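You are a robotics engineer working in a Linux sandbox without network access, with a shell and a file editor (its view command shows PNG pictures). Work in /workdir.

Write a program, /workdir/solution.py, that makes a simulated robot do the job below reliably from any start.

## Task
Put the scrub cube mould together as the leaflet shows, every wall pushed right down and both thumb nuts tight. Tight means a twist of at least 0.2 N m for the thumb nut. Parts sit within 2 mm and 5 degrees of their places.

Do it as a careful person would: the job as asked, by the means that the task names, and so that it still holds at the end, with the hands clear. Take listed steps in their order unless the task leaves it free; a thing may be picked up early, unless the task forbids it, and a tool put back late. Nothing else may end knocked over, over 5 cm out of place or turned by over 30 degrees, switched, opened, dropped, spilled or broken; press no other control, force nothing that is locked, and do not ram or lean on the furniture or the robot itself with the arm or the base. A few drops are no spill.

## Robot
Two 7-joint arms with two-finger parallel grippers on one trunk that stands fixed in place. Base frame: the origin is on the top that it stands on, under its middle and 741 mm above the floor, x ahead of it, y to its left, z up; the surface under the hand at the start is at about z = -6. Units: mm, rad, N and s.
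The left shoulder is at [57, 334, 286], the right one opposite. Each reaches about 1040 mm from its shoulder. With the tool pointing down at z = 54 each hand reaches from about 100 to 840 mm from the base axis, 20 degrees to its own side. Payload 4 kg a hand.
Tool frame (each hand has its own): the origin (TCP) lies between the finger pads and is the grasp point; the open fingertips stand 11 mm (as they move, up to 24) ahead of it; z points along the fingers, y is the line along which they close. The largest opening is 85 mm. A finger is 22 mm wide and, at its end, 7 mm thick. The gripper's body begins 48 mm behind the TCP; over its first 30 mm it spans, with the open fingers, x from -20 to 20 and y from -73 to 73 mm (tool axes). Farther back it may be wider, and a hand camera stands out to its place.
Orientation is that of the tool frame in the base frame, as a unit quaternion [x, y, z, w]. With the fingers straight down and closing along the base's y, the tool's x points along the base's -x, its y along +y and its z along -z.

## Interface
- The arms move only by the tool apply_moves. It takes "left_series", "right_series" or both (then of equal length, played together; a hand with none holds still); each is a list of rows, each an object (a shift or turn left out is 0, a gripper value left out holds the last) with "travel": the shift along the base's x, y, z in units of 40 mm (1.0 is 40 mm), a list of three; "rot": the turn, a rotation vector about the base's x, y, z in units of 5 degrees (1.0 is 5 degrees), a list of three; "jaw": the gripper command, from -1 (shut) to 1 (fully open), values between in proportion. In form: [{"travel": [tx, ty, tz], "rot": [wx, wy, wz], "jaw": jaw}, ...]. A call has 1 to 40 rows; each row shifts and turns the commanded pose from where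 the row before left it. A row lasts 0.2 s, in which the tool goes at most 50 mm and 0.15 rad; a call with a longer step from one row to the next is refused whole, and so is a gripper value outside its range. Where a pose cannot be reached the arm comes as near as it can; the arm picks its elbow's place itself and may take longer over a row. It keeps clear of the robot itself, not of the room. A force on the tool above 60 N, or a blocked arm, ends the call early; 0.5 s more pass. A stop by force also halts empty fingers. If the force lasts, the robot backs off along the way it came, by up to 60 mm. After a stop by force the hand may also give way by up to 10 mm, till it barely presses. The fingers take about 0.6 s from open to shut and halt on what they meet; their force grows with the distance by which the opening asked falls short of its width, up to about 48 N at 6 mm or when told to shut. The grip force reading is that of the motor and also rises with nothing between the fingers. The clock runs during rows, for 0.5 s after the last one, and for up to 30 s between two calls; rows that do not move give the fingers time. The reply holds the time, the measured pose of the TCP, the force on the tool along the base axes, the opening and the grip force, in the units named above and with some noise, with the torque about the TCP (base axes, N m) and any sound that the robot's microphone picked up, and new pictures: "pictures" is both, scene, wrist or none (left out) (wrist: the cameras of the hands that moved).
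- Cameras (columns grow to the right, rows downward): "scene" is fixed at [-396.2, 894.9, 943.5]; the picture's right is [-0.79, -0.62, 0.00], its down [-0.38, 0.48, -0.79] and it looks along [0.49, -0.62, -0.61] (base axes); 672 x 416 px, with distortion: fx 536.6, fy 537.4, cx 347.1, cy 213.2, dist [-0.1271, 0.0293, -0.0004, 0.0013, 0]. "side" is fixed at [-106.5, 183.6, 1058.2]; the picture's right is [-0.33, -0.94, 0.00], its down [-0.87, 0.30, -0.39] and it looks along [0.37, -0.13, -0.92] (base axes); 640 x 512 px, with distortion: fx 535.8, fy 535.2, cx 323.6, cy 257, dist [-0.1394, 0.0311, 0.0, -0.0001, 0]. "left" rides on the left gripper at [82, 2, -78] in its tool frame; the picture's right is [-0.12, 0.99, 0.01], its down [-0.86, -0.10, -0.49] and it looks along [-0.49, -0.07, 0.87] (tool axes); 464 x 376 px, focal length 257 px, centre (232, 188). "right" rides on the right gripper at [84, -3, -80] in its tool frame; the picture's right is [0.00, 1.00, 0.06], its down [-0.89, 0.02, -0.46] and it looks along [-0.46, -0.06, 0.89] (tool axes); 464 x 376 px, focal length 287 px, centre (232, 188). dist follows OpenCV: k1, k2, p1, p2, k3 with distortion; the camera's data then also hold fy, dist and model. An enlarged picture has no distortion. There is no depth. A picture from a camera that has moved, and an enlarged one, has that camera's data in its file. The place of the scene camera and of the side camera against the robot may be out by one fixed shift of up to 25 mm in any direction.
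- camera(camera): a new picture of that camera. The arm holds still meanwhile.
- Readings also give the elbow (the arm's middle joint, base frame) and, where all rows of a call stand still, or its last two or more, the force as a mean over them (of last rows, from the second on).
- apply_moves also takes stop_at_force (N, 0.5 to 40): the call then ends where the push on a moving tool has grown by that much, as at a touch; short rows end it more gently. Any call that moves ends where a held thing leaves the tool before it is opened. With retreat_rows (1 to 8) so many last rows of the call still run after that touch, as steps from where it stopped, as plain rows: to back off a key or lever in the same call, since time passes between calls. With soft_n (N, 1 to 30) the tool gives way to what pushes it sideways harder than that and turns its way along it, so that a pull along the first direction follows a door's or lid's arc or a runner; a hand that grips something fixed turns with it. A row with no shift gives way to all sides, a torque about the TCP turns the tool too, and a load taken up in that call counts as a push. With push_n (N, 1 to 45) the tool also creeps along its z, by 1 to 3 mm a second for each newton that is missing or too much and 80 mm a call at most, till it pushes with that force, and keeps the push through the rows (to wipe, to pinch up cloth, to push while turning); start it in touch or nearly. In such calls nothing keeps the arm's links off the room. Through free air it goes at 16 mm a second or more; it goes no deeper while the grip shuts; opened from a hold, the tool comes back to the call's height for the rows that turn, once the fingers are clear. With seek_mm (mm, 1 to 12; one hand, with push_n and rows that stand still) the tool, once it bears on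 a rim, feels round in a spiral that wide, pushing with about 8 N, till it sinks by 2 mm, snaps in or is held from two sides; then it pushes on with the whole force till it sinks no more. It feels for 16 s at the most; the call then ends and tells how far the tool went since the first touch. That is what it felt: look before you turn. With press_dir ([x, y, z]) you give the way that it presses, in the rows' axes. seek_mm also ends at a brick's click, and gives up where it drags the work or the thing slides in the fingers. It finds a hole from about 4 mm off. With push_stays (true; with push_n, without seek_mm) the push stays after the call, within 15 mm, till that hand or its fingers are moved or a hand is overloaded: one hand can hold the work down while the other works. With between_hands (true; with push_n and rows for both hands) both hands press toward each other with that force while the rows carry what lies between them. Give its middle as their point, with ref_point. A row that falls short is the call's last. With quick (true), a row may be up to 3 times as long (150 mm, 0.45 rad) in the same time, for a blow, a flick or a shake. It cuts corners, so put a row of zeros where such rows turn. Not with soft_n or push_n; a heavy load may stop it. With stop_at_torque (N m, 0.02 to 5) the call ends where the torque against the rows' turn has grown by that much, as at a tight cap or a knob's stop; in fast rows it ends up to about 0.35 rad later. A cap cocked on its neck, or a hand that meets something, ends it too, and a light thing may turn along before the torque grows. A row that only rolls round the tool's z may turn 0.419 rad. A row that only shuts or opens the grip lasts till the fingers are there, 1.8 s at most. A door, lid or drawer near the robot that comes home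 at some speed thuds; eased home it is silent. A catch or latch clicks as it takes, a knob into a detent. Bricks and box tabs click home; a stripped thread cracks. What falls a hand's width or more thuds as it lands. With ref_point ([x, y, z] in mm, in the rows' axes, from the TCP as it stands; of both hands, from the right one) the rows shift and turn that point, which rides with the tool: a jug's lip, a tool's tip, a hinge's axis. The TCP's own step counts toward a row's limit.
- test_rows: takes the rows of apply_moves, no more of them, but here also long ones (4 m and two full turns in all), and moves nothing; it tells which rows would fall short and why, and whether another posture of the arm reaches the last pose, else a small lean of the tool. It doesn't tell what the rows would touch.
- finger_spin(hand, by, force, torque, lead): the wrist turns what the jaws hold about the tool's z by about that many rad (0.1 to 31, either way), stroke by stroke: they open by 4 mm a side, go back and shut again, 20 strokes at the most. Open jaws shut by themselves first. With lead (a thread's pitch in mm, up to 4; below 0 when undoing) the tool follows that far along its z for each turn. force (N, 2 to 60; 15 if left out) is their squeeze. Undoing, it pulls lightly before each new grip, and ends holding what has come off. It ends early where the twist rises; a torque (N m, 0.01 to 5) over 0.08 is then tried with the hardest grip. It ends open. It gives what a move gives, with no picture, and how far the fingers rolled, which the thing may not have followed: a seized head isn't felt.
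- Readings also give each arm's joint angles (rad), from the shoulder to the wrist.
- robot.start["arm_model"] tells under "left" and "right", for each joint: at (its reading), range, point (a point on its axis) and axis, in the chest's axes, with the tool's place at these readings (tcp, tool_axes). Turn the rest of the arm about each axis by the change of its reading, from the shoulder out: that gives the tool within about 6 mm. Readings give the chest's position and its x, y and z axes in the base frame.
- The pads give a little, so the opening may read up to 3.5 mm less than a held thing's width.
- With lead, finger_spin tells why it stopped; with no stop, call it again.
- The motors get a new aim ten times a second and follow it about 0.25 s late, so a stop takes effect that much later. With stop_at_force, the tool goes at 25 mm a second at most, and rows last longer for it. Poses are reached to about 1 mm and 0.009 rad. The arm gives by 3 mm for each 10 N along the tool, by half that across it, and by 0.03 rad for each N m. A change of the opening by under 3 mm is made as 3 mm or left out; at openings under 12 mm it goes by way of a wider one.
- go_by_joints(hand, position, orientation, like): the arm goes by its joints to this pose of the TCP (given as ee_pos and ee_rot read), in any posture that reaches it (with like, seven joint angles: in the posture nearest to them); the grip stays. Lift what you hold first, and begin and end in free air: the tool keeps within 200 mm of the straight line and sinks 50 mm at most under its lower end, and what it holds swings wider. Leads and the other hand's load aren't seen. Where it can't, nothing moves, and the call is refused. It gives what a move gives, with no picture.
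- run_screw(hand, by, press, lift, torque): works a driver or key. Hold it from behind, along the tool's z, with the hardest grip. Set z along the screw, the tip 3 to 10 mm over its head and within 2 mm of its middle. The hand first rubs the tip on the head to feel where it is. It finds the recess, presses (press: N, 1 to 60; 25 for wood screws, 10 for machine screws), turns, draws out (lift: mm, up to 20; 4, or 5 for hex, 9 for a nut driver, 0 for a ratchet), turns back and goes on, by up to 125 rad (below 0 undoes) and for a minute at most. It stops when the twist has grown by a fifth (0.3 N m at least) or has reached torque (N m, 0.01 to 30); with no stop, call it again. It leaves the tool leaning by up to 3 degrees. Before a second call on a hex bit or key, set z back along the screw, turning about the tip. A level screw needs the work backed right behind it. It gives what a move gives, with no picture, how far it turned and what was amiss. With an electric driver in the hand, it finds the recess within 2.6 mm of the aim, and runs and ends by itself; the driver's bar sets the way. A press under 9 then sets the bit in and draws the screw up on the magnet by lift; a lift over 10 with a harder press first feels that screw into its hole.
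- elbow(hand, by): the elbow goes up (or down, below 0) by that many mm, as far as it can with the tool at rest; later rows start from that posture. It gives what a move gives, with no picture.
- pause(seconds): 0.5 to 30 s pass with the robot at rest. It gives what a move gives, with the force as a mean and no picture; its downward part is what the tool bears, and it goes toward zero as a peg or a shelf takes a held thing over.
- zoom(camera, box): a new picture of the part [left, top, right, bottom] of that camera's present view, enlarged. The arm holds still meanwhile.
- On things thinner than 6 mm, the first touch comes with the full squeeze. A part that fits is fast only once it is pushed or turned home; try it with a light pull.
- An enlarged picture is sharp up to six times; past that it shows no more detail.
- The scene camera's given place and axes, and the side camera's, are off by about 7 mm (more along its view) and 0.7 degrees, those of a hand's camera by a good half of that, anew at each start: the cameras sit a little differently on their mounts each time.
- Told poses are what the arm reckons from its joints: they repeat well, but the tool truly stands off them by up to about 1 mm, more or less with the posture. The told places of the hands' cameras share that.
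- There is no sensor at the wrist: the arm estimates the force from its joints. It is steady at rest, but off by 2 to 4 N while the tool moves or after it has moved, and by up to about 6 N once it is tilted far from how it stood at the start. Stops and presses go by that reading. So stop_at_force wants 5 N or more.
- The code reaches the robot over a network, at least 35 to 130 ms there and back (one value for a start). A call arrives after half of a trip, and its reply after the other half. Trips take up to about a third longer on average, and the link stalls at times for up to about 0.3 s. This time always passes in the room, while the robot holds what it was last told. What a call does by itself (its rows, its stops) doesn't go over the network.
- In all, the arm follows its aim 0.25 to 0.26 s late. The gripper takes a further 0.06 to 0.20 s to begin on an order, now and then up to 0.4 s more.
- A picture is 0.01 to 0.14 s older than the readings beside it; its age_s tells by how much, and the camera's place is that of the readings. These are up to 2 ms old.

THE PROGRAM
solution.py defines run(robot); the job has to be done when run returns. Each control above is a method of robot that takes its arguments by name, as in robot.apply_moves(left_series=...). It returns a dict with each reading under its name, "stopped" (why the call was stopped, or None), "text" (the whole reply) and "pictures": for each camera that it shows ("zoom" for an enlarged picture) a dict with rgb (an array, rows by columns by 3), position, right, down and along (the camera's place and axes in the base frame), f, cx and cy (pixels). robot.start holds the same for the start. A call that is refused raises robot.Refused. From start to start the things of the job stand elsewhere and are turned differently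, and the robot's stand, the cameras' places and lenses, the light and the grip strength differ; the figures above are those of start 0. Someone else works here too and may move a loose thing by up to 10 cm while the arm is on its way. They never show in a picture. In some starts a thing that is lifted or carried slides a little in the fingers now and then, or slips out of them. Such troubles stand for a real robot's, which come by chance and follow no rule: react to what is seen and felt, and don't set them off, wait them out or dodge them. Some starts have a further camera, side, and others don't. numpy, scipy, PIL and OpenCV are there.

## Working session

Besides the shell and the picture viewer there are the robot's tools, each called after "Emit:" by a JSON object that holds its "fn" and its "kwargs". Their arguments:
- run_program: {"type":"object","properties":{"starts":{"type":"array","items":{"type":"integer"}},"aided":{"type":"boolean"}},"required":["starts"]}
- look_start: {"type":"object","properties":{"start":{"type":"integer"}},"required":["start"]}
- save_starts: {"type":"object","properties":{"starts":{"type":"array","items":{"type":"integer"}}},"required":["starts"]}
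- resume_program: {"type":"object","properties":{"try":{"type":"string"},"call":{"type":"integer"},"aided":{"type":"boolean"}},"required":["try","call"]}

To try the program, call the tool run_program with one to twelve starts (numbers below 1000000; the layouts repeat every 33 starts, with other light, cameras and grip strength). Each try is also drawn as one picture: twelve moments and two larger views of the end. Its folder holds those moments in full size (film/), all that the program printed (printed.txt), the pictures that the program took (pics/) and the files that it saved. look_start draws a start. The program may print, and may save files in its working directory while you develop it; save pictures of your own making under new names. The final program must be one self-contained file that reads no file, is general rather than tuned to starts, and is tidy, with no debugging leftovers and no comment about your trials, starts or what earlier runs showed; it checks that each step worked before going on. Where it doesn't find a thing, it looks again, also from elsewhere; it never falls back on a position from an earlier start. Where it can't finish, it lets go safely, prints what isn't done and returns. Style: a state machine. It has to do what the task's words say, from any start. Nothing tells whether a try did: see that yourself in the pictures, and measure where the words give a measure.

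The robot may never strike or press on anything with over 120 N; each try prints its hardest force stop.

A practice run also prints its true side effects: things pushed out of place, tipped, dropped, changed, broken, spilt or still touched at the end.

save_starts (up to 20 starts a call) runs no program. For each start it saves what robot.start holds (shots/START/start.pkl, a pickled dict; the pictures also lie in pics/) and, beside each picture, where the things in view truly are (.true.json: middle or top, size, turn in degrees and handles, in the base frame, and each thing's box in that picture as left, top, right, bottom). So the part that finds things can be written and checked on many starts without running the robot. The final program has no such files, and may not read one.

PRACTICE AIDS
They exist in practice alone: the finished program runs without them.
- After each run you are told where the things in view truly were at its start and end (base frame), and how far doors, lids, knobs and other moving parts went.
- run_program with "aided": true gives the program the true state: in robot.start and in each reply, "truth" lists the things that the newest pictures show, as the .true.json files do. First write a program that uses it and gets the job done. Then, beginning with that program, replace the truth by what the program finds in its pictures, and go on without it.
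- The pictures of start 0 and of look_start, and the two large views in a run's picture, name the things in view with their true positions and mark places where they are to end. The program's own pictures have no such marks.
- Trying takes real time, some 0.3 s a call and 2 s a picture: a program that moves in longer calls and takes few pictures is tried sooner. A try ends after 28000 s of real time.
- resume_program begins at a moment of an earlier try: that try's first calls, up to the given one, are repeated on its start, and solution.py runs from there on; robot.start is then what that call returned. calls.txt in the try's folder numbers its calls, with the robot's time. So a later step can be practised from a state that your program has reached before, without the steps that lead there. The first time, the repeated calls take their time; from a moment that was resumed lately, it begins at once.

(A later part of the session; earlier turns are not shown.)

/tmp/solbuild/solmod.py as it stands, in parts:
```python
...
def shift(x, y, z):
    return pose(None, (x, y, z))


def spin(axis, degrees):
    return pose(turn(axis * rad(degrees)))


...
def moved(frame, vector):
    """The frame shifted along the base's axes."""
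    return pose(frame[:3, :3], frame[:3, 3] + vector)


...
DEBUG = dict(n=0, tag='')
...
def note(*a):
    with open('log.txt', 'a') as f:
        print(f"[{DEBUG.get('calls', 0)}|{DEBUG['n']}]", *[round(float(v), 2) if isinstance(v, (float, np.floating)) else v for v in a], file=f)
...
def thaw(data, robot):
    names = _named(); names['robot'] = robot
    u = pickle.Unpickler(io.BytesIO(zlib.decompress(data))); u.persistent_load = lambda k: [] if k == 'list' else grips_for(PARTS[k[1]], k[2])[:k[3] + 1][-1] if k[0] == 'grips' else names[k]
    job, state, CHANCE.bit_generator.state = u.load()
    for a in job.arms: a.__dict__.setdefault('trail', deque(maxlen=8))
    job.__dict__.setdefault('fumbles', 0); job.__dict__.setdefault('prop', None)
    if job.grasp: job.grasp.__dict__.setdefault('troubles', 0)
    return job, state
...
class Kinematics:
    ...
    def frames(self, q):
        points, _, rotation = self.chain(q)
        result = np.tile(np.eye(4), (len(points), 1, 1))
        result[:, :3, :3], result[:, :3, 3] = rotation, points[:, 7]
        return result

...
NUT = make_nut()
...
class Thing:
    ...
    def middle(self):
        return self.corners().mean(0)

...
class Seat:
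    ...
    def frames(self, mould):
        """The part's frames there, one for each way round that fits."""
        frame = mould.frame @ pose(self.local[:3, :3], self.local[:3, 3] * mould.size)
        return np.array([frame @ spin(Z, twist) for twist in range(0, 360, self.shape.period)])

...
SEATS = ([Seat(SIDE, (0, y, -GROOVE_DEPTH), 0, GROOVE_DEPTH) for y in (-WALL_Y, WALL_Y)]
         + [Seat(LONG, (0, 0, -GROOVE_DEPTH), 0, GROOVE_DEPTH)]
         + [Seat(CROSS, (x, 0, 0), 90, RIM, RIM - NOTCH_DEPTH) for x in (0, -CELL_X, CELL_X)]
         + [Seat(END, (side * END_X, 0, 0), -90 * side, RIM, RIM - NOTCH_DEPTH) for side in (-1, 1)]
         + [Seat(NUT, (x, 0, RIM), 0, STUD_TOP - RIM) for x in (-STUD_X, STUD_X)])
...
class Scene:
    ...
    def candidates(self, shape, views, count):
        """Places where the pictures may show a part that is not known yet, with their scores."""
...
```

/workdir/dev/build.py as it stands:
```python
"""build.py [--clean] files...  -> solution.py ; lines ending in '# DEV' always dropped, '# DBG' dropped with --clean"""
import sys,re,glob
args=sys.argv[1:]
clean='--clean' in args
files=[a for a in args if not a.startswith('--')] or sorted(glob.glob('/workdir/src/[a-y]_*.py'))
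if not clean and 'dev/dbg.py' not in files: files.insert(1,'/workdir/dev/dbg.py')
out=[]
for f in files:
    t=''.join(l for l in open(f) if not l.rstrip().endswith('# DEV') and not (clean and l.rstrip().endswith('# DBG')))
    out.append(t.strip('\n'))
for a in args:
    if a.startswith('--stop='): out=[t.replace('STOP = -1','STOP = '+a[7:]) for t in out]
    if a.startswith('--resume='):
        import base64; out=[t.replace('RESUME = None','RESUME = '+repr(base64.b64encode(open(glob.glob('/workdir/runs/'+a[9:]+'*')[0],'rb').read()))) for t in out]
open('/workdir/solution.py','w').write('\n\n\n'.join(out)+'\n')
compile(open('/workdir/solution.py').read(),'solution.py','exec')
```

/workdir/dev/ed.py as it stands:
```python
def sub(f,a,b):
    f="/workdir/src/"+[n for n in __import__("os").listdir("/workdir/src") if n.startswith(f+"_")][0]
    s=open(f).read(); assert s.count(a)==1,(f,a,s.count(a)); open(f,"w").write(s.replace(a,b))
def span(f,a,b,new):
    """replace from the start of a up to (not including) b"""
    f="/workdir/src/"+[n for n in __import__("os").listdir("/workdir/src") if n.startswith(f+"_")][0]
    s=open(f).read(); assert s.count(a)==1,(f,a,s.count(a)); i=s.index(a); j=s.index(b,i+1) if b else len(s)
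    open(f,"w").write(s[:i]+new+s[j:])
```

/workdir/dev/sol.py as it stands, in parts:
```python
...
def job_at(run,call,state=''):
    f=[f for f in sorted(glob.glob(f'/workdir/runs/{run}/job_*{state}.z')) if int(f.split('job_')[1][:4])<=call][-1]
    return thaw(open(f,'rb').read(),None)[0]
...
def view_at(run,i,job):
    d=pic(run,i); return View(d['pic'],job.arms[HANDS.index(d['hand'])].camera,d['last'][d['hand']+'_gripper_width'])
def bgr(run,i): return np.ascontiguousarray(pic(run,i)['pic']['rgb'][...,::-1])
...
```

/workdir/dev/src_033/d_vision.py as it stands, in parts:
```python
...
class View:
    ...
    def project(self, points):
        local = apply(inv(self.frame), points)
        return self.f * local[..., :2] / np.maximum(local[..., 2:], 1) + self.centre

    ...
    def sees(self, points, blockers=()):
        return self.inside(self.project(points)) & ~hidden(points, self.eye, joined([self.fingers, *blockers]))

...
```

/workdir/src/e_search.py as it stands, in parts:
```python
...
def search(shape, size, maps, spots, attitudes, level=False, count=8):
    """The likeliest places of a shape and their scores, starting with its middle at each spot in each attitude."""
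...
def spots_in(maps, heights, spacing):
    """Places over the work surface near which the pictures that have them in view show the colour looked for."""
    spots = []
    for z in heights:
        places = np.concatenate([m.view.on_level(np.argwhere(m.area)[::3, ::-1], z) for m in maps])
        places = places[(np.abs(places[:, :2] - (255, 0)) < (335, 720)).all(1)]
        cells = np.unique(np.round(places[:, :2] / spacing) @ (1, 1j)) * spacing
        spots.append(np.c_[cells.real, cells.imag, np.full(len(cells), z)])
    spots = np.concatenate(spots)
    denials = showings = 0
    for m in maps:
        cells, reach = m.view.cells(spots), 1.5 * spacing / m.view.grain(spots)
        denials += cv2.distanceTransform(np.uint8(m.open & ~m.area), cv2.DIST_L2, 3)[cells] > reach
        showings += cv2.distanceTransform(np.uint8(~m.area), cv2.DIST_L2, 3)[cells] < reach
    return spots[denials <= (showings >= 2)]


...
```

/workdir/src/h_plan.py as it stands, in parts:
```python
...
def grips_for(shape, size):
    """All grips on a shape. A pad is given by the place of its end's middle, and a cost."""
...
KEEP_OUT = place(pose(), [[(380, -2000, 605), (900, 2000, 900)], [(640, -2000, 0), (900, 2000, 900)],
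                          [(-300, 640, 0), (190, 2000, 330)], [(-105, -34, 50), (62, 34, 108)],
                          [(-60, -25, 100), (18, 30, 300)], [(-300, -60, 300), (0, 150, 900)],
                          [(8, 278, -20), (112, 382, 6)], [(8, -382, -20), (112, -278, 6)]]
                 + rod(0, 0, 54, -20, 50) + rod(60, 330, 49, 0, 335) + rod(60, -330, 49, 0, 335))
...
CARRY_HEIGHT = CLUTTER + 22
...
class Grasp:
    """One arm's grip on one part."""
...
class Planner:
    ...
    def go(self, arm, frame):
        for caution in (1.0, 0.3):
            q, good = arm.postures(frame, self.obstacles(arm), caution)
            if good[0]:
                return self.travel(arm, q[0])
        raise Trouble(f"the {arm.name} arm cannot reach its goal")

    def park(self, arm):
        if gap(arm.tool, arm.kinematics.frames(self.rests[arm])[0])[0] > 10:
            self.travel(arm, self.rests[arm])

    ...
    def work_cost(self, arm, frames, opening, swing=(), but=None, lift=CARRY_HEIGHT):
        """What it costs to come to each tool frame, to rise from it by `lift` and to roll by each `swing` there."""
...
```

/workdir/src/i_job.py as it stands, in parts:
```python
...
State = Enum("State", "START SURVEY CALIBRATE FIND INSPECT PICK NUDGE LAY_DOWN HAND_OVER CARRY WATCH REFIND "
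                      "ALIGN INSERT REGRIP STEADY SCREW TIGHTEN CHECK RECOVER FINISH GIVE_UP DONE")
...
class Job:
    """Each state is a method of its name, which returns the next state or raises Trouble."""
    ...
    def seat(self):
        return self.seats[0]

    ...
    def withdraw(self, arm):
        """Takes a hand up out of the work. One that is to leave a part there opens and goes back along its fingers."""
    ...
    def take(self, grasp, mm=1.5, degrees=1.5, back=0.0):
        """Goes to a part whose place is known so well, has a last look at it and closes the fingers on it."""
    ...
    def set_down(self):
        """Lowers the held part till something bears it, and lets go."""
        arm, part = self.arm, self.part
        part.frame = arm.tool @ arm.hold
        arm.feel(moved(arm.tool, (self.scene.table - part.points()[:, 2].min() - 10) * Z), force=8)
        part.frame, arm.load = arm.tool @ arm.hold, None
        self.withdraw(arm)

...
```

```bash
cd /workdir && cat > dev/x_strip.py <<'EOF'
"""practice hook: sets each nut down on the table's back strip and forgets it"""
_pick = Job.pick
def pick(self):
    n = len(self.seats)
    if self.seat.shape is NUT and not DEBUG.get(('strip', n)):
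        DEBUG['strip', n] = 1
        P, S = self.planner, self.scene
        nut = S.loose[0]
        spot = {2: (-45, 160), 1: (-40, -480)}[n]
        g, best = grips_for(NUT, nut.size), (np.inf,)
        for grips, arm in product(g, self.arms):
            ways = np.array([shift(*spot, S.table + 2) @ spin(Z, a) for a in range(0, 360, 30)])
            c = P.work_cost(arm, nut.frame @ grips.frames, grips.opening, but=nut)
            for i in np.nonzero(np.isfinite(c))[0][::3]:
                d = P.work_cost(arm, ways @ grips.frames[i], grips.opening)
                if c[i] + d.min() < best[0]:
                    best = (c[i] + d.min(), Grasp(0, arm, nut, grips, i), ways[d.argmin()])
        note("TEST strip", best[0])
        if best[0] < np.inf:
            self.grasp = best[1]
            S.loose.remove(nut); P.park(self.helper); self.take(self.grasp); self.withdraw(self.arm)
            P.go(self.arm, moved(best[2] @ self.grasp.grip, CARRY_HEIGHT * Z)); self.set_down()
            P.park(self.arm)
            if n == 2:
                DEBUG['strip', 1] = 1
                self.seats = self.seats[:1]; DEBUG.pop(('strip', 1)); DEBUG['rest'] = SEATS[-1]
                return State.PICK
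            self.seats = list(SEATS[-2:])
            return State.FIND
    return _pick(self)
Job.pick = pick
EOF
python dev/build.py --resume=032_start126/job_0384_PICK src/[a-y]_*.py dev/x_strip.py && sed -n 383,386p runs/032_start126/calls.txt; cd dev; python -c "
from sol import *
J=job_at('032_start126',384,'PICK'); print(J.link.readings['clock'],[p.middle() for p in J.scene.loose],len(J.seats))"
```

```text
383 806.5 s pause
384 806.7 s zoom
385 811.6 s go_by_joints
386 812.9 s pause
806.5 [array([211.85, 348.14,   6.71]), array([171.82, 216.81,  -1.17])] 2
```

Emit:
{"fn": "resume_program", "kwargs": {"try": "032_start126", "call": 384}}

```text
start 126: the program ran to its end; ended at 1784 s after 547 calls; force stops 0; side effects: mould nut1 on the floor; picture: runs/035_start126/film.png
truly, at the start (base frame, mm): mould base middle [201.0, -35.0, 27.0], turned 8.0 degrees; side wall middle [302.0, 318.0, 22.0], turned 90.0 degrees; long divider middle [278.0, 320.0, 22.0], turned 88.0 degrees; side wall middle [367.0, 306.0, 22.0], turned 88.0 degrees; cross divider middle [186.0, -346.0, 26.0], turned -95.0 degrees; cross divider middle [230.0, -350.0, 26.0], turned -95.0 degrees; cross divider middle [274.0, -353.0, 26.0], turned -95.0 degrees; end wall middle [345.0, -331.0, 15.0], turned 82.0 degrees; end wall middle [244.0, -504.0, -4.0], turned -127.0 degrees; thumb nut middle [212.0, 348.0, 7.0], turned 36.0 degrees; thumb nut middle [172.0, 217.0, -1.0], turned 111.0 degrees; mould leaflet middle [612.0, -94.0, 124.0], turned -82.0 degrees; lilac sampler box left side middle [489.0, 42.0, 658.0], turned to 0.0 degrees (shut 90.0, open 0.0); lilac sampler box left back ear middle [484.0, 125.0, 658.0], turned to 0.0 degrees (shut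 90.0, open 0.0); divider board middle [294.0, -355.0, 11.0], turned -5.0 degrees
truly, at the end (base frame, mm): mould base middle [200.0, -37.0, 27.0], turned 9.0 degrees; side wall middle [195.0, -1.0, 26.0], turned 9.0 degrees; long divider middle [201.0, -37.0, 26.0], turned -171.0 degrees; side wall middle [206.0, -73.0, 26.0], turned 9.0 degrees; cross divider middle [233.0, -32.0, 38.0], turned -81.0 degrees; cross divider middle [201.0, -36.0, 38.0], turned -81.0 degrees; cross divider middle [169.0, -41.0, 38.0], turned -82.0 degrees; end wall middle [118.0, -49.0, 30.0], turned 98.0 degrees; end wall middle [284.0, -24.0, 30.0], turned -81.0 degrees; thumb nut middle [109.0, -50.0, 58.0], turned 119.0 degrees; thumb nut middle [-565.0, -1324.0, -731.0], turned 163.0 degrees; washcloth middle [284.0, 517.0, 9.0], its own corners [[182.0, 517.0, -6.0], [277.0, 460.0, -6.0], [446.0, 565.0, -6.0], [231.0, 613.0, -4.0]], 38% lying open; divider board middle [294.0, -355.0, 11.0], turned -5.0 degrees; wall board middle [293.0, 320.0, 0.0], turned -92.0 degrees
truly, parts that move: lilac sampler box left side turns from 90 (shut) to 0 (open) degrees: 0 at the start, 0 to 0 on the way, 0 at the end; lilac sampler box left back ear turns from 90 (shut) to 0 (open) degrees: 0 at the start, 0 to 0 on the way, 0 at the end; lilac sampler box left lid wing turns from 90 (shut) to 0 (open) degrees: 0 at the start, 0 to 0 on the way, 0 at the end; lilac sampler box back wall turns from 90 (shut) to 0 (open) degrees: -0 at the start, -0 to -0 on the way, -0 at the end; lilac sampler box lid turns from 90 (shut) to 0 (open) degrees: -0 at the start, -0 to -0 on the way, -0 at the end; lilac sampler box lid flap turns from 90 (shut) to 0 (open) degrees: 0 at the start, 0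 to 0 on the way, 0 at the end
pick: the right arm was stopped: stopped (right hand): the held thing left the tool; the commanded pose is now the measured one
The mould is put together and both nuts are tight.
```

```bash
cd /workdir && grep -vE '   \. apply' runs/035_start126/log.txt | cut -c1-190 | awk 'NR<=22 || !/   \. go_by/' | head -90; cd dev; python -c "
from sol import *
for f in sorted(glob.glob('/workdir/runs/035_start126/job_*'))[:4]: print(f[-22:],len(thaw(open(f,'rb').read(),None)[0].seats))"
```

```text
[0|0] resumed 806.5 806.7
[0|0] PICK
[0|0] TEST strip 1.93
[0|0]    . go_by r 812.9 {} [240.8, 293.8, 117.5] F [0.1, 0.1, -0.6] Tz -0.21 w 85.1 0.02
[3|1] last look 0.77 76 [-0.69  1.59 -1.71] 0.8
[9|1]    . go_by r 826.4 {} [219.6, 159.2, 230.7] F [1.0, 1.3, -1.8] Tz -0.24 w 26.0 0.01
[10|1]    . go_by r 828.4 {} [-38.5, 159.9, 123.4] F [2.9, 0.2, 0.0] Tz -0.07 w 26.0 0.01
[14|1]    . go_by r 839.7 {} [220.1, -220.4, 229.7] F [-0.1, 1.8, -0.4] Tz -0.17 w 38.4 0.01
[15|1]    . go_by r 845.0 {} [280.1, -600.2, 239.6] F [1.1, 1.4, -0.2] Tz -0.12 w 38.4 0.02
[16|1] PICK
[16|1] TEST strip 1.2
[17|1]    . go_by r 852.9 {} [244.1, -200.9, 229.9] F [1.2, -0.7, 0.3] Tz -0.25 w 85.1 0.04
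[18|1]    . go_by r 856.5 {} [208.7, 199.2, 117.2] F [1.0, 0.8, -0.4] Tz -0.08 w 85.1 0.07
[21|2] last look 0.89 66 [-0.33  0.05 -1.31] 0.48
[27|2]    . go_by r 870.9 {} [243.6, -201.8, 229.3] F [0.9, -0.3, -0.4] Tz -0.17 w 25.6 0.07
[28|2]    . go_by r 877.0 {} [163.7, -498.4, 160.2] F [0.5, 0.4, -1.2] Tz -0.21 w 0.0 1.12 heard: thud stopped (right hand): the held thing left the tool; the commanded pose is now the measu
[29|2] TROUBLE the right arm was stopped: stopped (right hand): the held thing left the tool; the commanded pose is now the measured one
[29|2] RECOVER
[30|2] FIND
[30|2] INSPECT
[30|2] inspect [ 163.5  -498.5    15.63]
[31|2]    . go_by r 882.0 {} [156.2, -569.5, 169.1] F [-0.5, 1.1, -1.1] Tz -0.2 w 85.1 0.02
[40|5] take in thumb [ -27. -350.    9.] up -0.85 0.55/21; thumb [  10. -523.   64.] up -0.55 0.50/14;
[40|5] FIND
[40|5] SURVEY
[68|13] FIND
[68|13] INSPECT
[68|13] inspect [-51.1  300.    29.31]
[81|16] take in thumb [-44. 160.  -2.] up 1.00 0.91/81; thumb [-38. 163.  11.] up 1.00 0.67/196;
[81|16] FIND
[81|16] INSPECT
[81|16] inspect [333.82 673.89  19.23]
[91|19] take in
[91|19] FIND
[91|19] INSPECT
[91|19] inspect [318.99 625.41  64.34]
[100|22] take in
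[100|22] FIND
[100|22] INSPECT
[100|22] inspect [-20.21 289.83  56.05]
[109|24] REFUSED left [ 2.14 -0.33  1.07  2.23  0.04  1.44  2.5 ] go_by_joints was refused: it found no way there; nothing moved
[110|24] REFUSED left [ 2.14 -0.33  1.07  2.23  0.04  1.44  2.5 ] go_by_joints was refused: it found no way there; nothing moved
[111|24] REFUSED left [ 2.14 -0.33  1.07  2.23  0.04  1.44  2.5 ] go_by_joints was refused: it found no way there; nothing moved
[112|24] REFUSED left [ 2.14 -0.33  1.07  2.23  0.04  1.44  2.5 ] go_by_joints was refused: it found no way there; nothing moved
[113|24] REFUSED left [ 2.14 -0.33  1.07  2.23  0.04  1.44  2.5 ] go_by_joints was refused: it found no way there; nothing moved
[114|24] REFUSED left [ 2.14 -0.33  1.07  2.23  0.04  1.44  2.5 ] go_by_joints was refused: it found no way there; nothing moved
[115|24] REFUSED left [ 2.14 -0.33  1.07  2.23  0.04  1.44  2.5 ] go_by_joints was refused: it found no way there; nothing moved
[116|24] REFUSED left [ 2.14 -0.33  1.07  2.23  0.04  1.44  2.5 ] go_by_joints was refused: it found no way there; nothing moved
[117|24] REFUSED left [ 2.14 -0.33  1.07  2.23  0.04  1.44  2.5 ] go_by_joints was refused: it found no way there; nothing moved
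[118|24] REFUSED left [ 2.14 -0.33  1.07  2.23  0.04  1.44  2.5 ] go_by_joints was refused: it found no way there; nothing moved
[119|24] REFUSED left [ 2.14 -0.33  1.07  2.23  0.04  1.44  2.5 ] go_by_joints was refused: it found no way there; nothing moved
[120|24] REFUSED left [ 2.14 -0.33  1.07  2.23  0.04  1.44  2.5 ] go_by_joints was refused: it found no way there; nothing moved
[121|24] REFUSED left [ 2.14 -0.33  1.07  2.23  0.04  1.44  2.5 ] go_by_joints was refused: it found no way there; nothing moved
[122|24] REFUSED left [ 2.14 -0.33  1.07  2.23  0.04  1.44  2.5 ] go_by_joints was refused: it found no way there; nothing moved
[123|24] REFUSED left [ 2.14 -0.33  1.07  2.23  0.04  1.44  2.5 ] go_by_joints was refused: it found no way there; nothing moved
[124|24] REFUSED left [ 2.14 -0.33  1.07  2.23  0.04  1.44  2.5 ] go_by_joints was refused: it found no way there; nothing moved
[125|24] REFUSED left [ 2.14 -0.33  1.07  2.23  0.04  1.44  2.5 ] go_by_joints was refused: it found no way there; nothing moved
[126|24] REFUSED left [ 2.14 -0.33  1.07  2.23  0.04  1.44  2.5 ] go_by_joints was refused: it found no way there; nothing moved
[127|24] REFUSED left [ 2.14 -0.33  1.07  2.23  0.04  1.44  2.5 ] go_by_joints was refused: it found no way there; nothing moved
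[128|24] REFUSED left [ 2.14 -0.33  1.07  2.23  0.04  1.44  2.5 ] go_by_joints was refused: it found no way there; nothing moved
[129|24] REFUSED left [ 2.14 -0.33  1.07  2.23  0.04  1.44  2.5 ] go_by_joints was refused: it found no way there; nothing moved
[130|24] REFUSED left [ 2.14 -0.33  1.07  2.23  0.04  1.44  2.5 ] go_by_joints was refused: it found no way there; nothing moved
[131|24] REFUSED left [ 2.14 -0.33  1.07  2.23  0.04  1.44  2.5 ] go_by_joints was refused: it found no way there; nothing moved
[132|24] REFUSED left [ 2.14 -0.33  1.07  2.23  0.04  1.44  2.5 ] go_by_joints was refused: it found no way there; nothing moved
[133|24] REFUSED left [ 2.14 -0.33  1.07  2.23  0.04  1.44  2.5 ] go_by_joints was refused: it found no way there; nothing moved
[134|24] REFUSED left [ 2.14 -0.33  1.07  2.23  0.04  1.44  2.5 ] go_by_joints was refused: it found no way there; nothing moved
[135|24] REFUSED left [ 2.14 -0.33  1.07  2.23  0.04  1.44  2.5 ] go_by_joints was refused: it found no way there; nothing moved
[136|24] REFUSED left [ 2.14 -0.33  1.07  2.23  0.04  1.44  2.5 ] go_by_joints was refused: it found no way there; nothing moved
[137|24] REFUSED left [ 2.14 -0.33  1.07  2.23  0.04  1.44  2.5 ] go_by_joints was refused: it found no way there; nothing moved
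[138|24] REFUSED left [ 2.14 -0.33  1.07  2.23  0.04  1.44  2.5 ] go_by_joints was refused: it found no way there; nothing moved
[139|24] REFUSED left [ 2.14 -0.33  1.07  2.23  0.04  1.44  2.5 ] go_by_joints was refused: it found no way there; nothing moved
[140|24] REFUSED left [ 2.14 -0.33  1.07  2.23  0.04  1.44  2.5 ] go_by_joints was refused: it found no way there; nothing moved
[141|24] REFUSED left [ 2.14 -0.33  1.07  2.23  0.04  1.44  2.5 ] go_by_joints was refused: it found no way there; nothing moved
[142|24] REFUSED left [ 2.14 -0.33  1.07  2.23  0.04  1.44  2.5 ] go_by_joints was refused: it found no way there; nothing moved
[143|24] REFUSED left [ 2.14 -0.33  1.07  2.23  0.04  1.44  2.5 ] go_by_joints was refused: it found no way there; nothing moved
[144|24] REFUSED left [ 2.14 -0.33  1.07  2.23  0.04  1.44  2.5 ] go_by_joints was refused: it found no way there; nothing moved
[145|24] REFUSED left [ 2.14 -0.33  1.07  2.23  0.04  1.44  2.5 ] go_by_joints was refused: it found no way there; nothing moved
[145|24] REFUSED left [1.74 0.03 0.55 2.12 0.37 1.94 1.5 ] go_by_joints was refused: it found no way there; nothing moved
[146|24] REFUSED left [ 2.14 -0.33  1.07  2.23  0.04  1.44  2.5 ] go_by_joints was refused: it found no way there; nothing moved
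[146|24] REFUSED left [1.74 0.03 0.55 2.12 0.37 1.94 1.5 ] go_by_joints was refused: it found no way there; nothing moved
[147|24] REFUSED left [ 2.14 -0.33  1.07  2.23  0.04  1.44  2.5 ] go_by_joints was refused: it found no way there; nothing moved
[148|24] REFUSED left [ 2.14 -0.33  1.07  2.23  0.04  1.44  2.5 ] go_by_joints was refused: it found no way there; nothing moved
[148|24] REFUSED left [1.74 0.03 0.55 2.12 0.37 1.94 1.5 ] go_by_joints was refused: it found no way there; nothing moved
[149|24] REFUSED left [ 2.14 -0.33  1.07  2.23  0.04  1.44  2.5 ] go_by_joints was refused: it found no way there; nothing moved
[149|24] REFUSED left [1.74 0.03 0.55 2.12 0.37 1.94 1.5 ] go_by_joints was refused: it found no way there; nothing moved
[150|24] REFUSED left [ 2.14 -0.33  1.07  2.23  0.04  1.44  2.5 ] go_by_joints was refused: it found no way there; nothing moved
[150|24] REFUSED left [1.74 0.03 0.55 2.12 0.37 1.94 1.5 ] go_by_joints was refused: it found no way there; nothing moved
[151|24] REFUSED left [ 2.14 -0.33  1.07  2.23  0.04  1.44  2.5 ] go_by_joints was refused: it found no way there; nothing moved
[152|24] REFUSED left [ 2.14 -0.33  1.07  2.23  0.04  1.44  2.5 ] go_by_joints was refused: it found no way there; nothing moved
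[152|24] REFUSED left [1.74 0.03 0.55 2.12 0.37 1.94 1.5 ] go_by_joints was refused: it found no way there; nothing moved
art126/job_0000_PICK.z 2
art126/job_0016_PICK.z 1
126/job_0029_RECOVER.z 1
art126/job_0030_FIND.z 1
```

```bash
cd /workdir && grep -c REFUSED runs/035_start126/log.txt; grep -vE '   \. apply|REFUSED|twist' runs/035_start126/log.txt | cut -c1-200 | awk -F'[][|]' '$2>=68' | head -120; cd dev; python - <<'EOF'
from sol import *
ims=[bgr('035_start126',i) for i in list(range(13,16))+list(range(22,28))]
cv2.imwrite('/tmp/m.png',np.vstack([np.hstack(ims[i:i+3]) for i in range(0,9,3)]))
EOF
```

```text
127
[68|13] FIND
[68|13] INSPECT
[68|13] inspect [-51.1  300.    29.31]
[68|13]    . go_by r 981.2 {} [275.1, -464.3, 230.2] F [1.2, 0.9, -1.1] Tz -0.12 w 85.1 0.13
[69|13]    . go_by r 983.2 {} [279.8, -600.4, 239.4] F [0.7, 1.4, 0.5] Tz -0.23 w 85.1 0.0
[70|13]    . go_by l 985.5 {} [158.7, 424.9, 259.8] F [-1.9, -0.2, 0.3] Tz 0.31 w 85.1 0.04
[71|13]    . go_by l 988.3 {} [46.3, 415.7, 242.2] F [-2.1, -0.1, -0.8] Tz 0.25 w 85.1 0.19
[74|14]    . go_by l 994.9 {} [291.2, 300.8, 228.7] F [-2.7, -1.4, -1.0] Tz 0.01 w 85.1 0.04
[75|14]    . go_by l 999.1 {} [104.9, 194.8, 210.8] F [-1.0, 0.1, -2.9] Tz -0.01 w 85.1 0.02
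[78|15]    . go_by l 1001.2 {} [105.0, 194.8, 210.7] F [-1.0, 0.1, -2.8] Tz -0.02 w 85.1 0.02
[81|16] take in thumb [-44. 160.  -2.] up 1.00 0.91/81; thumb [-38. 163.  11.] up 1.00 0.67/196;
[81|16] FIND
[81|16] INSPECT
[81|16] inspect [333.82 673.89  19.23]
[81|16]    . go_by l 1023.1 {} [241.4, 97.9, 312.1] F [-2.0, 1.9, -1.5] Tz 0.48 w 85.1 0.05
[82|16]    . go_by l 1026.8 {} [435.9, 670.0, 172.9] F [-2.1, -1.6, -1.0] Tz 0.32 w 85.1 0.0
[85|17]    . go_by l 1030.8 {} [378.3, 797.5, 149.2] F [-0.6, -0.7, 0.0] Tz 0.31 w 85.1 0.01
[88|18]    . go_by l 1037.4 {} [306.9, 617.3, 191.4] F [-2.0, -2.1, -4.8] Tz 0.08 w 85.1 0.02
[91|19] take in
[91|19] FIND
[91|19] INSPECT
[91|19] inspect [318.99 625.41  64.34]
[91|19]    . go_by l 1056.6 {} [307.2, 563.6, 236.8] F [-0.1, -0.2, -1.5] Tz 0.13 w 85.1 0.13
[94|20]    . go_by l 1061.1 {} [290.9, 605.4, 244.4] F [-0.2, -1.3, -1.6] Tz 0.15 w 85.1 0.05
[97|21]    . go_by l 1064.3 {} [277.0, 690.6, 232.7] F [-2.2, 1.3, -2.1] Tz 0.19 w 85.1 0.01
[100|22] take in
[100|22] FIND
[100|22] INSPECT
[100|22] inspect [-20.21 289.83  56.05]
[100|22]    . go_by l 1084.5 {} [195.7, 345.7, 194.1] F [-0.8, -0.7, -0.4] Tz 0.19 w 85.1 0.02
[101|22]    . go_by l 1087.4 {} [66.4, 166.4, 268.9] F [-2.1, 1.9, -2.4] Tz 0.29 w 85.1 0.1
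[104|23]    . go_by l 1091.0 {} [219.8, 184.6, 229.7] F [-1.4, -0.9, -2.2] Tz 0.0 w 85.1 0.03
[105|23]    . go_by l 1093.7 {} [76.1, 240.2, 282.5] F [-1.3, -0.4, -1.0] Tz 0.01 w 85.1 0.02
[108|24]    . go_by l 1098.9 {} [219.8, 238.7, 229.6] F [-0.8, -0.2, -0.8] Tz 0.11 w 85.1 0.01
[109|24]    . go_by l 1101.1 {} [219.5, 236.6, 229.2] F [-1.8, -3.6, -1.8] Tz 0.17 w 85.1 0.01
[110|24]    . go_by l 1104.3 {} [164.6, 192.6, 264.8] F [-1.0, 0.1, -1.9] Tz 0.03 w 85.1 0.02
[111|24]    . go_by l 1105.7 {} [156.5, 183.4, 291.7] F [-0.6, -2.6, -1.0] Tz 0.03 w 85.1 0.05
[112|24]    . go_by l 1107.4 {} [188.9, 191.5, 262.1] F [-2.5, -1.1, -0.9] Tz 0.04 w 85.1 0.01
[113|24]    . go_by l 1108.8 {} [160.7, 168.0, 307.5] F [-1.1, -2.4, -1.1] Tz 0.07 w 85.1 0.04
[114|24]    . go_by l 1110.2 {} [165.1, 195.1, 307.3] F [-2.1, 1.7, -1.8] Tz 0.13 w 85.1 0.03
[115|24]    . go_by l 1112.1 {} [200.4, 179.5, 271.2] F [-3.2, -3.0, 0.3] Tz -0.06 w 85.1 0.07
[116|24]    . go_by l 1113.5 {} [144.1, 258.7, 255.0] F [-2.4, 0.8, -2.0] Tz 0.04 w 85.1 0.03
[117|24]    . go_by l 1115.5 {} [161.7, 216.4, 280.5] F [-1.9, -0.5, -2.1] Tz -0.17 w 85.1 0.04
[118|24]    . go_by l 1117.2 {} [302.2, 180.9, 329.8] F [-1.0, -2.7, -1.4] Tz 0.07 w 85.1 0.03
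[119|24]    . go_by l 1118.7 {} [250.5, 143.9, 276.2] F [-1.1, -1.4, -0.8] Tz 0.15 w 85.1 0.07
[120|24]    . go_by l 1120.3 {} [141.5, 140.4, 314.0] F [-3.6, 1.1, -1.2] Tz 0.13 w 85.1 0.04
[121|24]    . go_by l 1122.0 {} [148.2, 206.0, 286.0] F [0.1, -1.2, -0.9] Tz 0.06 w 85.1 0.02
[122|24]    . go_by l 1123.8 {} [194.2, 128.7, 261.4] F [-0.8, 0.5, -1.3] Tz 0.15 w 85.1 0.05
[123|24]    . go_by l 1125.8 {} [161.1, 227.3, 223.4] F [-1.6, -0.3, -2.9] Tz -0.1 w 85.1 0.13
[124|24]    . go_by l 1127.7 {} [215.0, 336.4, 260.8] F [-2.3, -1.1, -1.6] Tz -0.1 w 85.1 0.09
[125|24]    . go_by l 1129.2 {} [320.1, 229.2, 315.5] F [0.3, -1.6, -0.4] Tz 0.33 w 85.1 0.02
[126|24]    . go_by l 1131.5 {} [150.7, 9.7, 318.7] F [-1.7, -0.6, -0.7] Tz 0.28 w 85.1 0.0
[127|24]    . go_by l 1133.5 {} [151.2, 186.1, 283.4] F [-2.9, 0.7, -3.2] Tz 0.15 w 85.1 0.06
[128|24]    . go_by l 1135.7 {} [158.6, 8.4, 359.7] F [-2.7, 0.9, -0.9] Tz 0.29 w 85.1 0.07
[129|24]    . go_by l 1137.5 {} [226.5, 115.1, 278.3] F [-1.8, 0.2, -2.1] Tz 0.28 w 85.1 0.04
[130|24]    . go_by l 1139.2 {} [243.4, 192.5, 264.7] F [-1.7, -0.8, -2.2] Tz 0.23 w 85.1 0.04
[131|24]    . go_by l 1141.7 {} [232.0, 180.8, 390.2] F [-2.8, -0.3, -1.6] Tz 0.3 w 85.1 0.01
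[132|24]    . go_by l 1143.9 {} [294.8, 145.5, 289.9] F [-2.7, -0.2, -0.7] Tz 0.4 w 85.1 0.01
[133|24]    . go_by l 1146.1 {} [193.4, 113.7, 288.7] F [0.2, -0.8, -1.5] Tz 0.1 w 85.1 0.03
[134|24]    . go_by l 1148.3 {} [329.0, 105.6, 347.6] F [-0.6, 0.2, -1.3] Tz 0.17 w 85.1 0.01
[135|24]    . go_by l 1151.8 {} [224.0, 162.3, 387.7] F [-0.9, -2.0, 0.4] Tz 0.07 w 85.1 0.07
[136|24]    . go_by l 1153.7 {} [279.3, 215.6, 289.0] F [-2.6, -1.5, -0.6] Tz 0.13 w 85.1 0.05
[137|24]    . go_by l 1155.2 {} [218.8, 151.5, 293.0] F [-1.5, -1.0, -1.4] Tz 0.19 w 85.1 0.04
[138|24]    . go_by l 1156.6 {} [187.4, 130.4, 290.9] F [-1.3, -0.1, -1.1] Tz 0.24 w 85.1 0.0
[139|24]    . go_by l 1159.1 {} [219.5, 32.5, 399.5] F [-2.9, -0.4, -1.1] Tz 0.45 w 85.1 0.01
[140|24]    . go_by l 1162.2 {} [187.0, 121.0, 309.1] F [-1.5, 0.5, -1.7] Tz 0.29 w 85.1 0.05
[141|24]    . go_by l 1165.1 {} [249.2, 241.3, 253.7] F [-3.2, 0.2, 0.1] Tz 0.32 w 85.1 0.01
[142|24]    . go_by l 1166.8 {} [305.6, 112.3, 362.3] F [-3.3, -0.2, -0.6] Tz 0.33 w 85.1 0.02
[143|24]    . go_by l 1169.1 {} [297.6, 245.2, 176.5] F [-2.2, -1.7, 0.2] Tz 0.17 w 85.1 0.09
[144|24]    . go_by l 1171.6 {} [232.5, 201.1, 329.7] F [-3.4, 1.2, -2.1] Tz 0.27 w 85.1 0.02
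[145|24]    . go_by l 1173.8 {} [190.3, 117.7, 353.1] F [-2.1, -1.1, -1.7] Tz 0.12 w 85.1 0.09
[146|24]    . go_by l 1176.2 {} [202.6, 143.1, 192.5] F [-1.2, -0.5, -2.7] Tz 0.17 w 85.1 0.01
[147|24]    . go_by l 1178.4 {} [175.7, 215.6, 285.6] F [-2.8, -1.0, -1.5] Tz 0.02 w 85.1 0.07
[148|24]    . go_by l 1180.0 {} [168.8, 160.1, 272.9] F [-2.3, -2.2, -1.6] Tz -0.03 w 85.1 0.07
[149|24]    . go_by l 1182.7 {} [337.0, 163.4, 387.8] F [-0.5, -2.5, -0.6] Tz 0.32 w 85.1 0.08
[150|24]    . go_by l 1184.8 {} [194.0, 33.3, 387.3] F [-3.2, -1.0, -0.9] Tz 0.29 w 85.1 0.08
[151|24]    . go_by l 1186.8 {} [169.2, 174.0, 300.6] F [-1.7, -0.2, -1.0] Tz 0.01 w 85.1 0.04
[152|24]    . go_by l 1188.7 {} [339.5, 184.6, 380.8] F [-0.5, -1.1, -1.1] Tz 0.22 w 85.1 0.05
[153|24]    . go_by l 1192.0 {} [251.8, -51.7, 378.3] F [-2.7, -2.4, -1.4] Tz 0.5 w 85.1 0.07
[154|24]    . go_by l 1195.4 {} [225.3, -2.1, 379.9] F [-2.6, -0.5, -0.5] Tz 0.15 w 85.1 0.09
[155|24]    . go_by l 1198.3 {} [252.0, 143.9, 341.1] F [-1.2, -1.6, 0.3] Tz 0.21 w 85.1 0.05
[156|24]    . go_by l 1201.6 {} [230.0, 110.7, 377.0] F [-1.0, -1.1, -0.7] Tz 0.33 w 85.1 0.09
[157|24]    . go_by l 1205.0 {} [176.5, 227.3, 307.2] F [-0.5, -2.4, -0.5] Tz 0.24 w 85.1 0.04
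[158|24]    . go_by l 1207.1 {} [231.4, 324.9, 312.1] F [-2.8, -1.2, 0.1] Tz -0.09 w 85.1 0.08
[159|24]    . go_by l 1209.6 {} [219.7, 237.0, 229.4] F [-1.4, -0.5, 0.8] Tz 0.15 w 85.1 0.01
[160|24]    . go_by l 1211.1 {} [279.5, 215.5, 289.6] F [-3.5, -0.3, -1.6] Tz 0.06 w 85.1 0.03
[161|24]    . go_by l 1213.0 {} [223.2, 162.0, 388.3] F [-2.1, -0.1, -1.1] Tz 0.19 w 85.1 0.05
[162|24]    . go_by l 1214.7 {} [141.4, 141.0, 313.7] F [-1.6, -0.8, 0.1] Tz 0.16 w 85.1 0.03
[163|24]    . go_by l 1216.3 {} [148.1, 206.9, 286.6] F [-0.2, -0.6, -1.7] Tz 0.22 w 85.1 0.02
[164|24]    . go_by l 1217.8 {} [145.1, 258.9, 254.8] F [-3.2, -1.6, -3.7] Tz 0.02 w 85.1 0.06
[165|24]    . go_by l 1219.7 {} [320.1, 229.9, 315.9] F [-1.3, -3.6, -1.2] Tz 0.18 w 85.1 0.09
[166|24]    . go_by l 1221.3 {} [213.9, 335.9, 261.0] F [-1.4, -2.8, -0.7] Tz -0.06 w 85.1 0.03
[167|24]    . go_by l 1223.1 {} [301.7, 180.8, 329.6] F [-1.8, -1.6, -1.4] Tz 0.12 w 85.1 0.03
[168|24]    . go_by l 1224.6 {} [250.5, 143.5, 276.3] F [-1.0, -0.9, 0.0] Tz 0.15 w 85.1 0.06
[169|24]    . go_by l 1226.3 {} [161.7, 216.9, 280.7] F [-0.1, -0.4, -0.1] Tz 0.08 w 85.1 0.02
[170|24]    . go_by l 1228.2 {} [151.6, 186.5, 283.2] F [-1.2, -0.1, -1.2] Tz 0.1 w 85.1 0.05
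[171|24]    . go_by l 1230.3 {} [187.4, 130.9, 291.2] F [-2.3, -0.1, -1.7] Tz 0.16 w 85.1 0.02
[172|24]    . go_by l 1232.0 {} [226.6, 114.8, 278.3] F [0.7, 0.1, -1.1] Tz 0.24 w 85.1 0.02
[173|24]    . go_by l 1233.6 {} [243.3, 192.6, 265.2] F [-1.2, -1.2, 0.4] Tz 0.16 w 85.1 0.04
[174|24]    . go_by l 1235.6 {} [218.9, 151.3, 293.7] F [-1.0, -0.6, -1.8] Tz 0.11 w 85.1 0.04
[175|24]    . go_by l 1237.6 {} [248.5, 241.5, 253.0] F [-1.1, -0.8, 1.2] Tz 0.31 w 85.1 0.01
[176|24]    . go_by l 1239.5 {} [232.2, 180.8, 390.8] F [-1.2, -0.7, -0.6] Tz 0.16 w 85.1 0.0
[177|24]    . go_by l 1241.6 {} [160.0, 167.7, 307.1] F [-2.4, 0.6, -0.4] Tz 0.34 w 85.1 0.03
[178|24]    . go_by l 1243.3 {} [156.4, 183.7, 290.8] F [-1.0, -1.2, -2.8] Tz 0.12 w 85.1 0.08
[179|24]    . go_by l 1244.7 {} [164.6, 192.9, 264.8] F [-1.2, 0.1, -2.6] Tz 0.25 w 85.1 0.02
[180|24]    . go_by l 1246.4 {} [199.8, 179.3, 271.6] F [-1.0, -1.6, -2.1] Tz 0.05 w 85.1 0.06
[181|24]    . go_by l 1247.9 {} [189.4, 191.6, 262.8] F [-1.6, -0.1, -0.5] Tz 0.12 w 85.1 0.04
[182|24]    . go_by l 1249.6 {} [165.3, 194.7, 307.3] F [-1.0, 0.1, -1.4] Tz -0.01 w 85.1 0.03
[183|24]    . go_by l 1251.7 {} [295.3, 145.7, 289.8] F [-0.3, -0.1, -2.1] Tz 0.24 w 85.1 0.02
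[184|24]    . go_by l 1253.8 {} [151.5, 9.9, 319.2] F [-3.1, -1.5, -1.1] Tz 0.36 w 85.1 0.0
[185|24]    . go_by l 1256.6 {} [161.1, 226.7, 223.5] F [-1.8, -0.9, -2.5] Tz 0.13 w 85.1 0.04
[186|24]    . go_by l 1259.3 {} [193.8, 113.9, 289.0] F [-2.1, -1.2, -0.5] Tz 0.22 w 85.1 0.03
[187|24]    . go_by l 1261.5 {} [328.5, 106.2, 347.4] F [-2.4, -0.7, -0.3] Tz 0.29 w 85.1 0.01
[188|24]    . go_by l 1265.7 {} [297.7, 245.2, 177.1] F [0.4, -1.9, -1.5] Tz 0.25 w 85.1 0.13
[189|24]    . go_by l 1268.9 {} [142.4, 194.8, 297.7] F [-2.4, 0.4, 0.8] Tz 0.09 w 85.1 0.05
[190|24]    . go_by l 1271.4 {} [221.2, 241.4, 308.5] F [-1.1, -2.8, -0.8] Tz 0.27 w 85.1 0.05
[191|24]    . go_by l 1276.4 {} [307.1, 564.5, 235.3] F [-1.0, -2.1, -0.9] Tz 0.0 w 85.1 0.06
[192|24]    . go_by l 1278.7 {} [305.9, 616.8, 190.5] F [-1.3, -2.3, -2.6] Tz 0.16 w 85.1 0.07
[193|24]    . go_by l 1285.8 {} [177.5, 203.5, 269.3] F [-0.7, -0.9, -3.1] Tz 0.0 w 85.1 0.04
[194|24]    . go_by l 1287.6 {} [253.2, 254.6, 237.4] F [0.1, -0.5, -1.2] Tz 0.17 w 85.1 0.03
```

View /tmp/m.png

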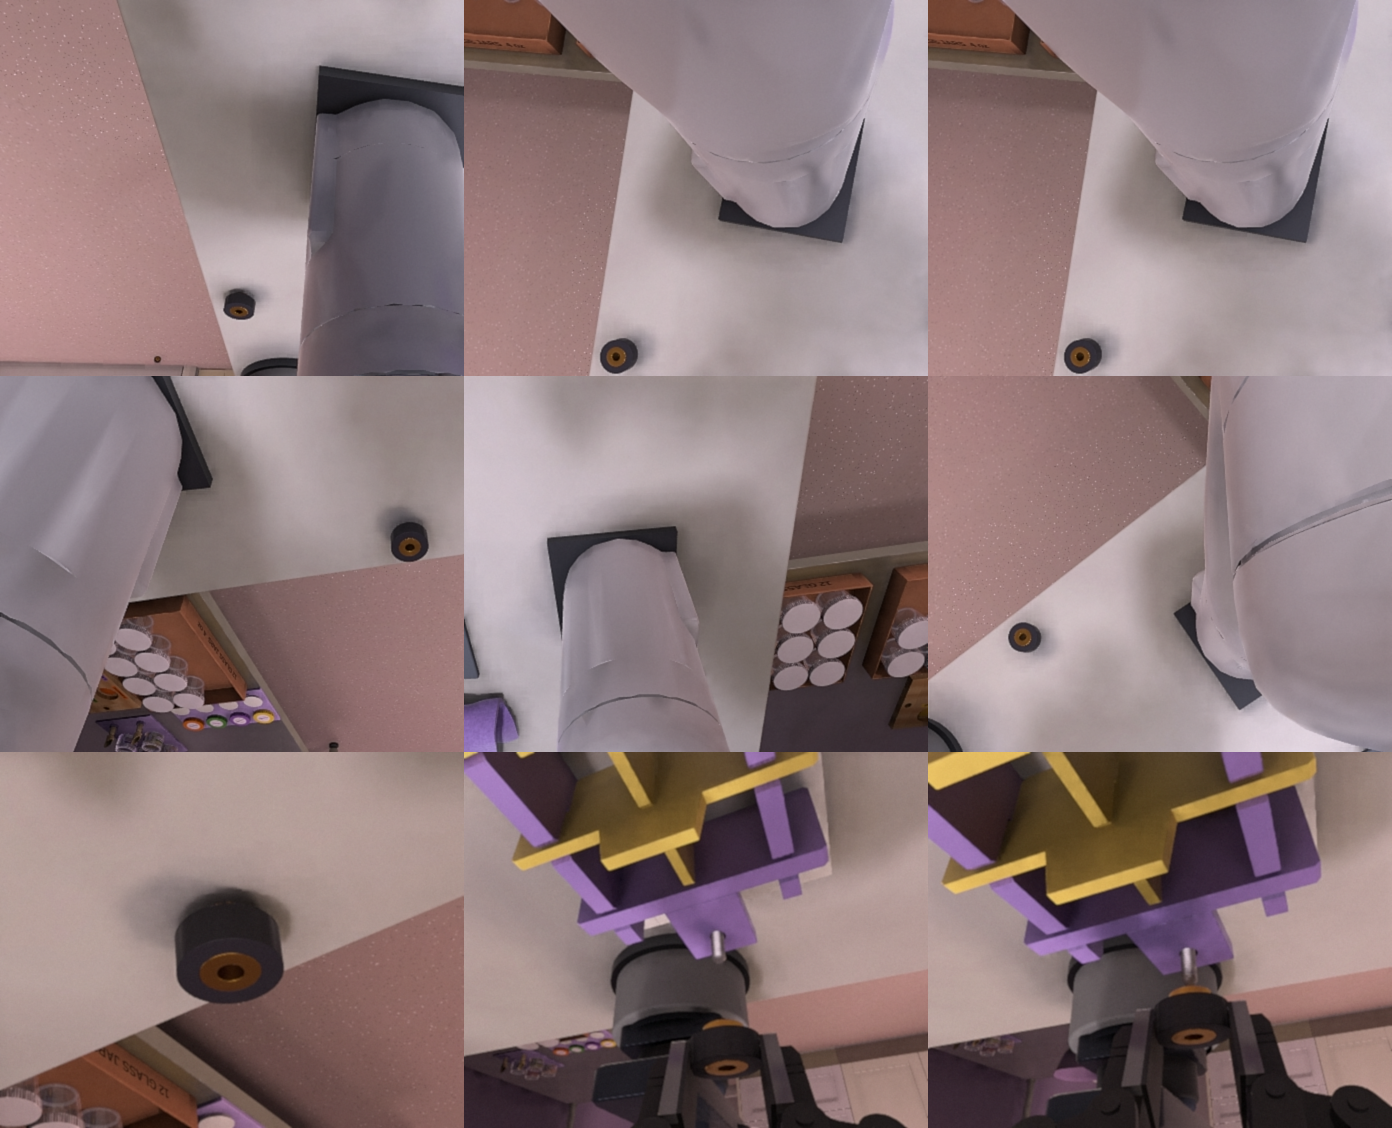

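```bash
cd /workdir/dev && python - <<'EOF'
from ed import *
sub('e','''        places = places[(np.abs(places[:, :2] - (255, 0)) < (335, 720)).all(1)]
''','''        back = z - 60   # what lies beyond the table's back edge seems to hang in the air behind this
        places = places[((places[:, :2] > (back, -720)) & (places[:, :2] < (590, 720))).all(1)]
''')
EOF
python - <<'EOF'
from sol import *
run='035_start126'; J=job_at(run,68,'FIND'); S=J.scene
V=[view_at(run,i,J) for i in range(5,13)]
for t,s in list(S.candidates(NUT,V,40).items())[:12]: print(t.middle().round(),round(s,3))
p=np.array([[-44,160,6.]]); print([(v.project(p)[0].round(),v.sees(p,[KEEP_OUT])[0]) for v in V])
cv2.imwrite('/tmp/m.png',np.vstack([np.hstack([bgr(run,i) for i in r]) for r in ((6,7,8),(9,10,12))]))
EOF
cd ..; for f in runs/0[23]*/log.txt; do python - $f <<'EOF'
import sys,re,collections
c=collections.Counter(re.search(r'\[[-\d. ]+\]',l.split('REFUSED')[1]).group(0) for l in open(sys.argv[1]) if 'REFUSED' in l)
if c: print(sys.argv[1][5:-8],sorted(c.values())[::-1][:8],end='; ')
EOF
done; awk '{print $4}' runs/033_start224/calls.txt | uniq -c | sort -rn | head -5; sed -n '/^class Support/,/^def solve/p' src/d_vision.py | head -40
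```

```text
[334. 674.  19.] 0.022
[332. 666.  28.] 0.021
[326. 647.  45.] 0.021
[337. 684.   9.] 0.02
[319. 625.  64.] 0.02
[323. 631.  64.] 0.019
[ -12. -234.   37.] 0.018
[  -4. -228.   45.] 0.017
[265. 625.  55.] 0.017
[262. 643.  37.] 0.017
[ -30. -234.   19.] 0.017
[328. 655.  37.] 0.016
[(array([ 1920., -4747.]), np.False_), (array([330., 422.]), np.False_), (array([502., 242.]), np.False_), (array([553., -17.]), np.False_), (array([   7., -663.]), np.False_), (array([-247., -194.]), np.False_), (array([  49803., -131139.]), np.False_), (array([-72.,  66.]), np.False_)]
021_start1 [1]; 021_start14 [1, 1]; 023_start6 [1]; 029_start105 [1]; 035_start126 [82, 45];     115 apply_moves
     56 apply_moves
     16 apply_moves
      8 apply_moves
      7 go_by_joints
class Support:
    """How many edge points were in sight, how many of them are borne out, and by how many pictures."""

    def __init__(self, matches):
        self.tried, self.hits = sum(match.tried for match in matches), sum(match.hits() for match in matches)
        self.share, self.merit = self.hits / (self.tried + 8), self.hits - 0.55 * self.tried
        self.witnesses = sum(match.hits() > 0.1 * len(match.thing.shape.edges) for match in matches)


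class Belief:
    """Where a thing is taken to be, and how surely: in mm and degrees along the axes of `about`."""

    def __init__(self, thing, mm, degrees, about=None):
        self.about = pose(None, thing.middle()) if about is None else about
        self.local = inv(thing.frame) @ self.about
        self.weights = 1 / np.r_[np.broadcast_to(mm, 3), rad(np.broadcast_to(degrees, 3))] ** 2


def solve(thing, matches, belief, size_doubt=None):
```

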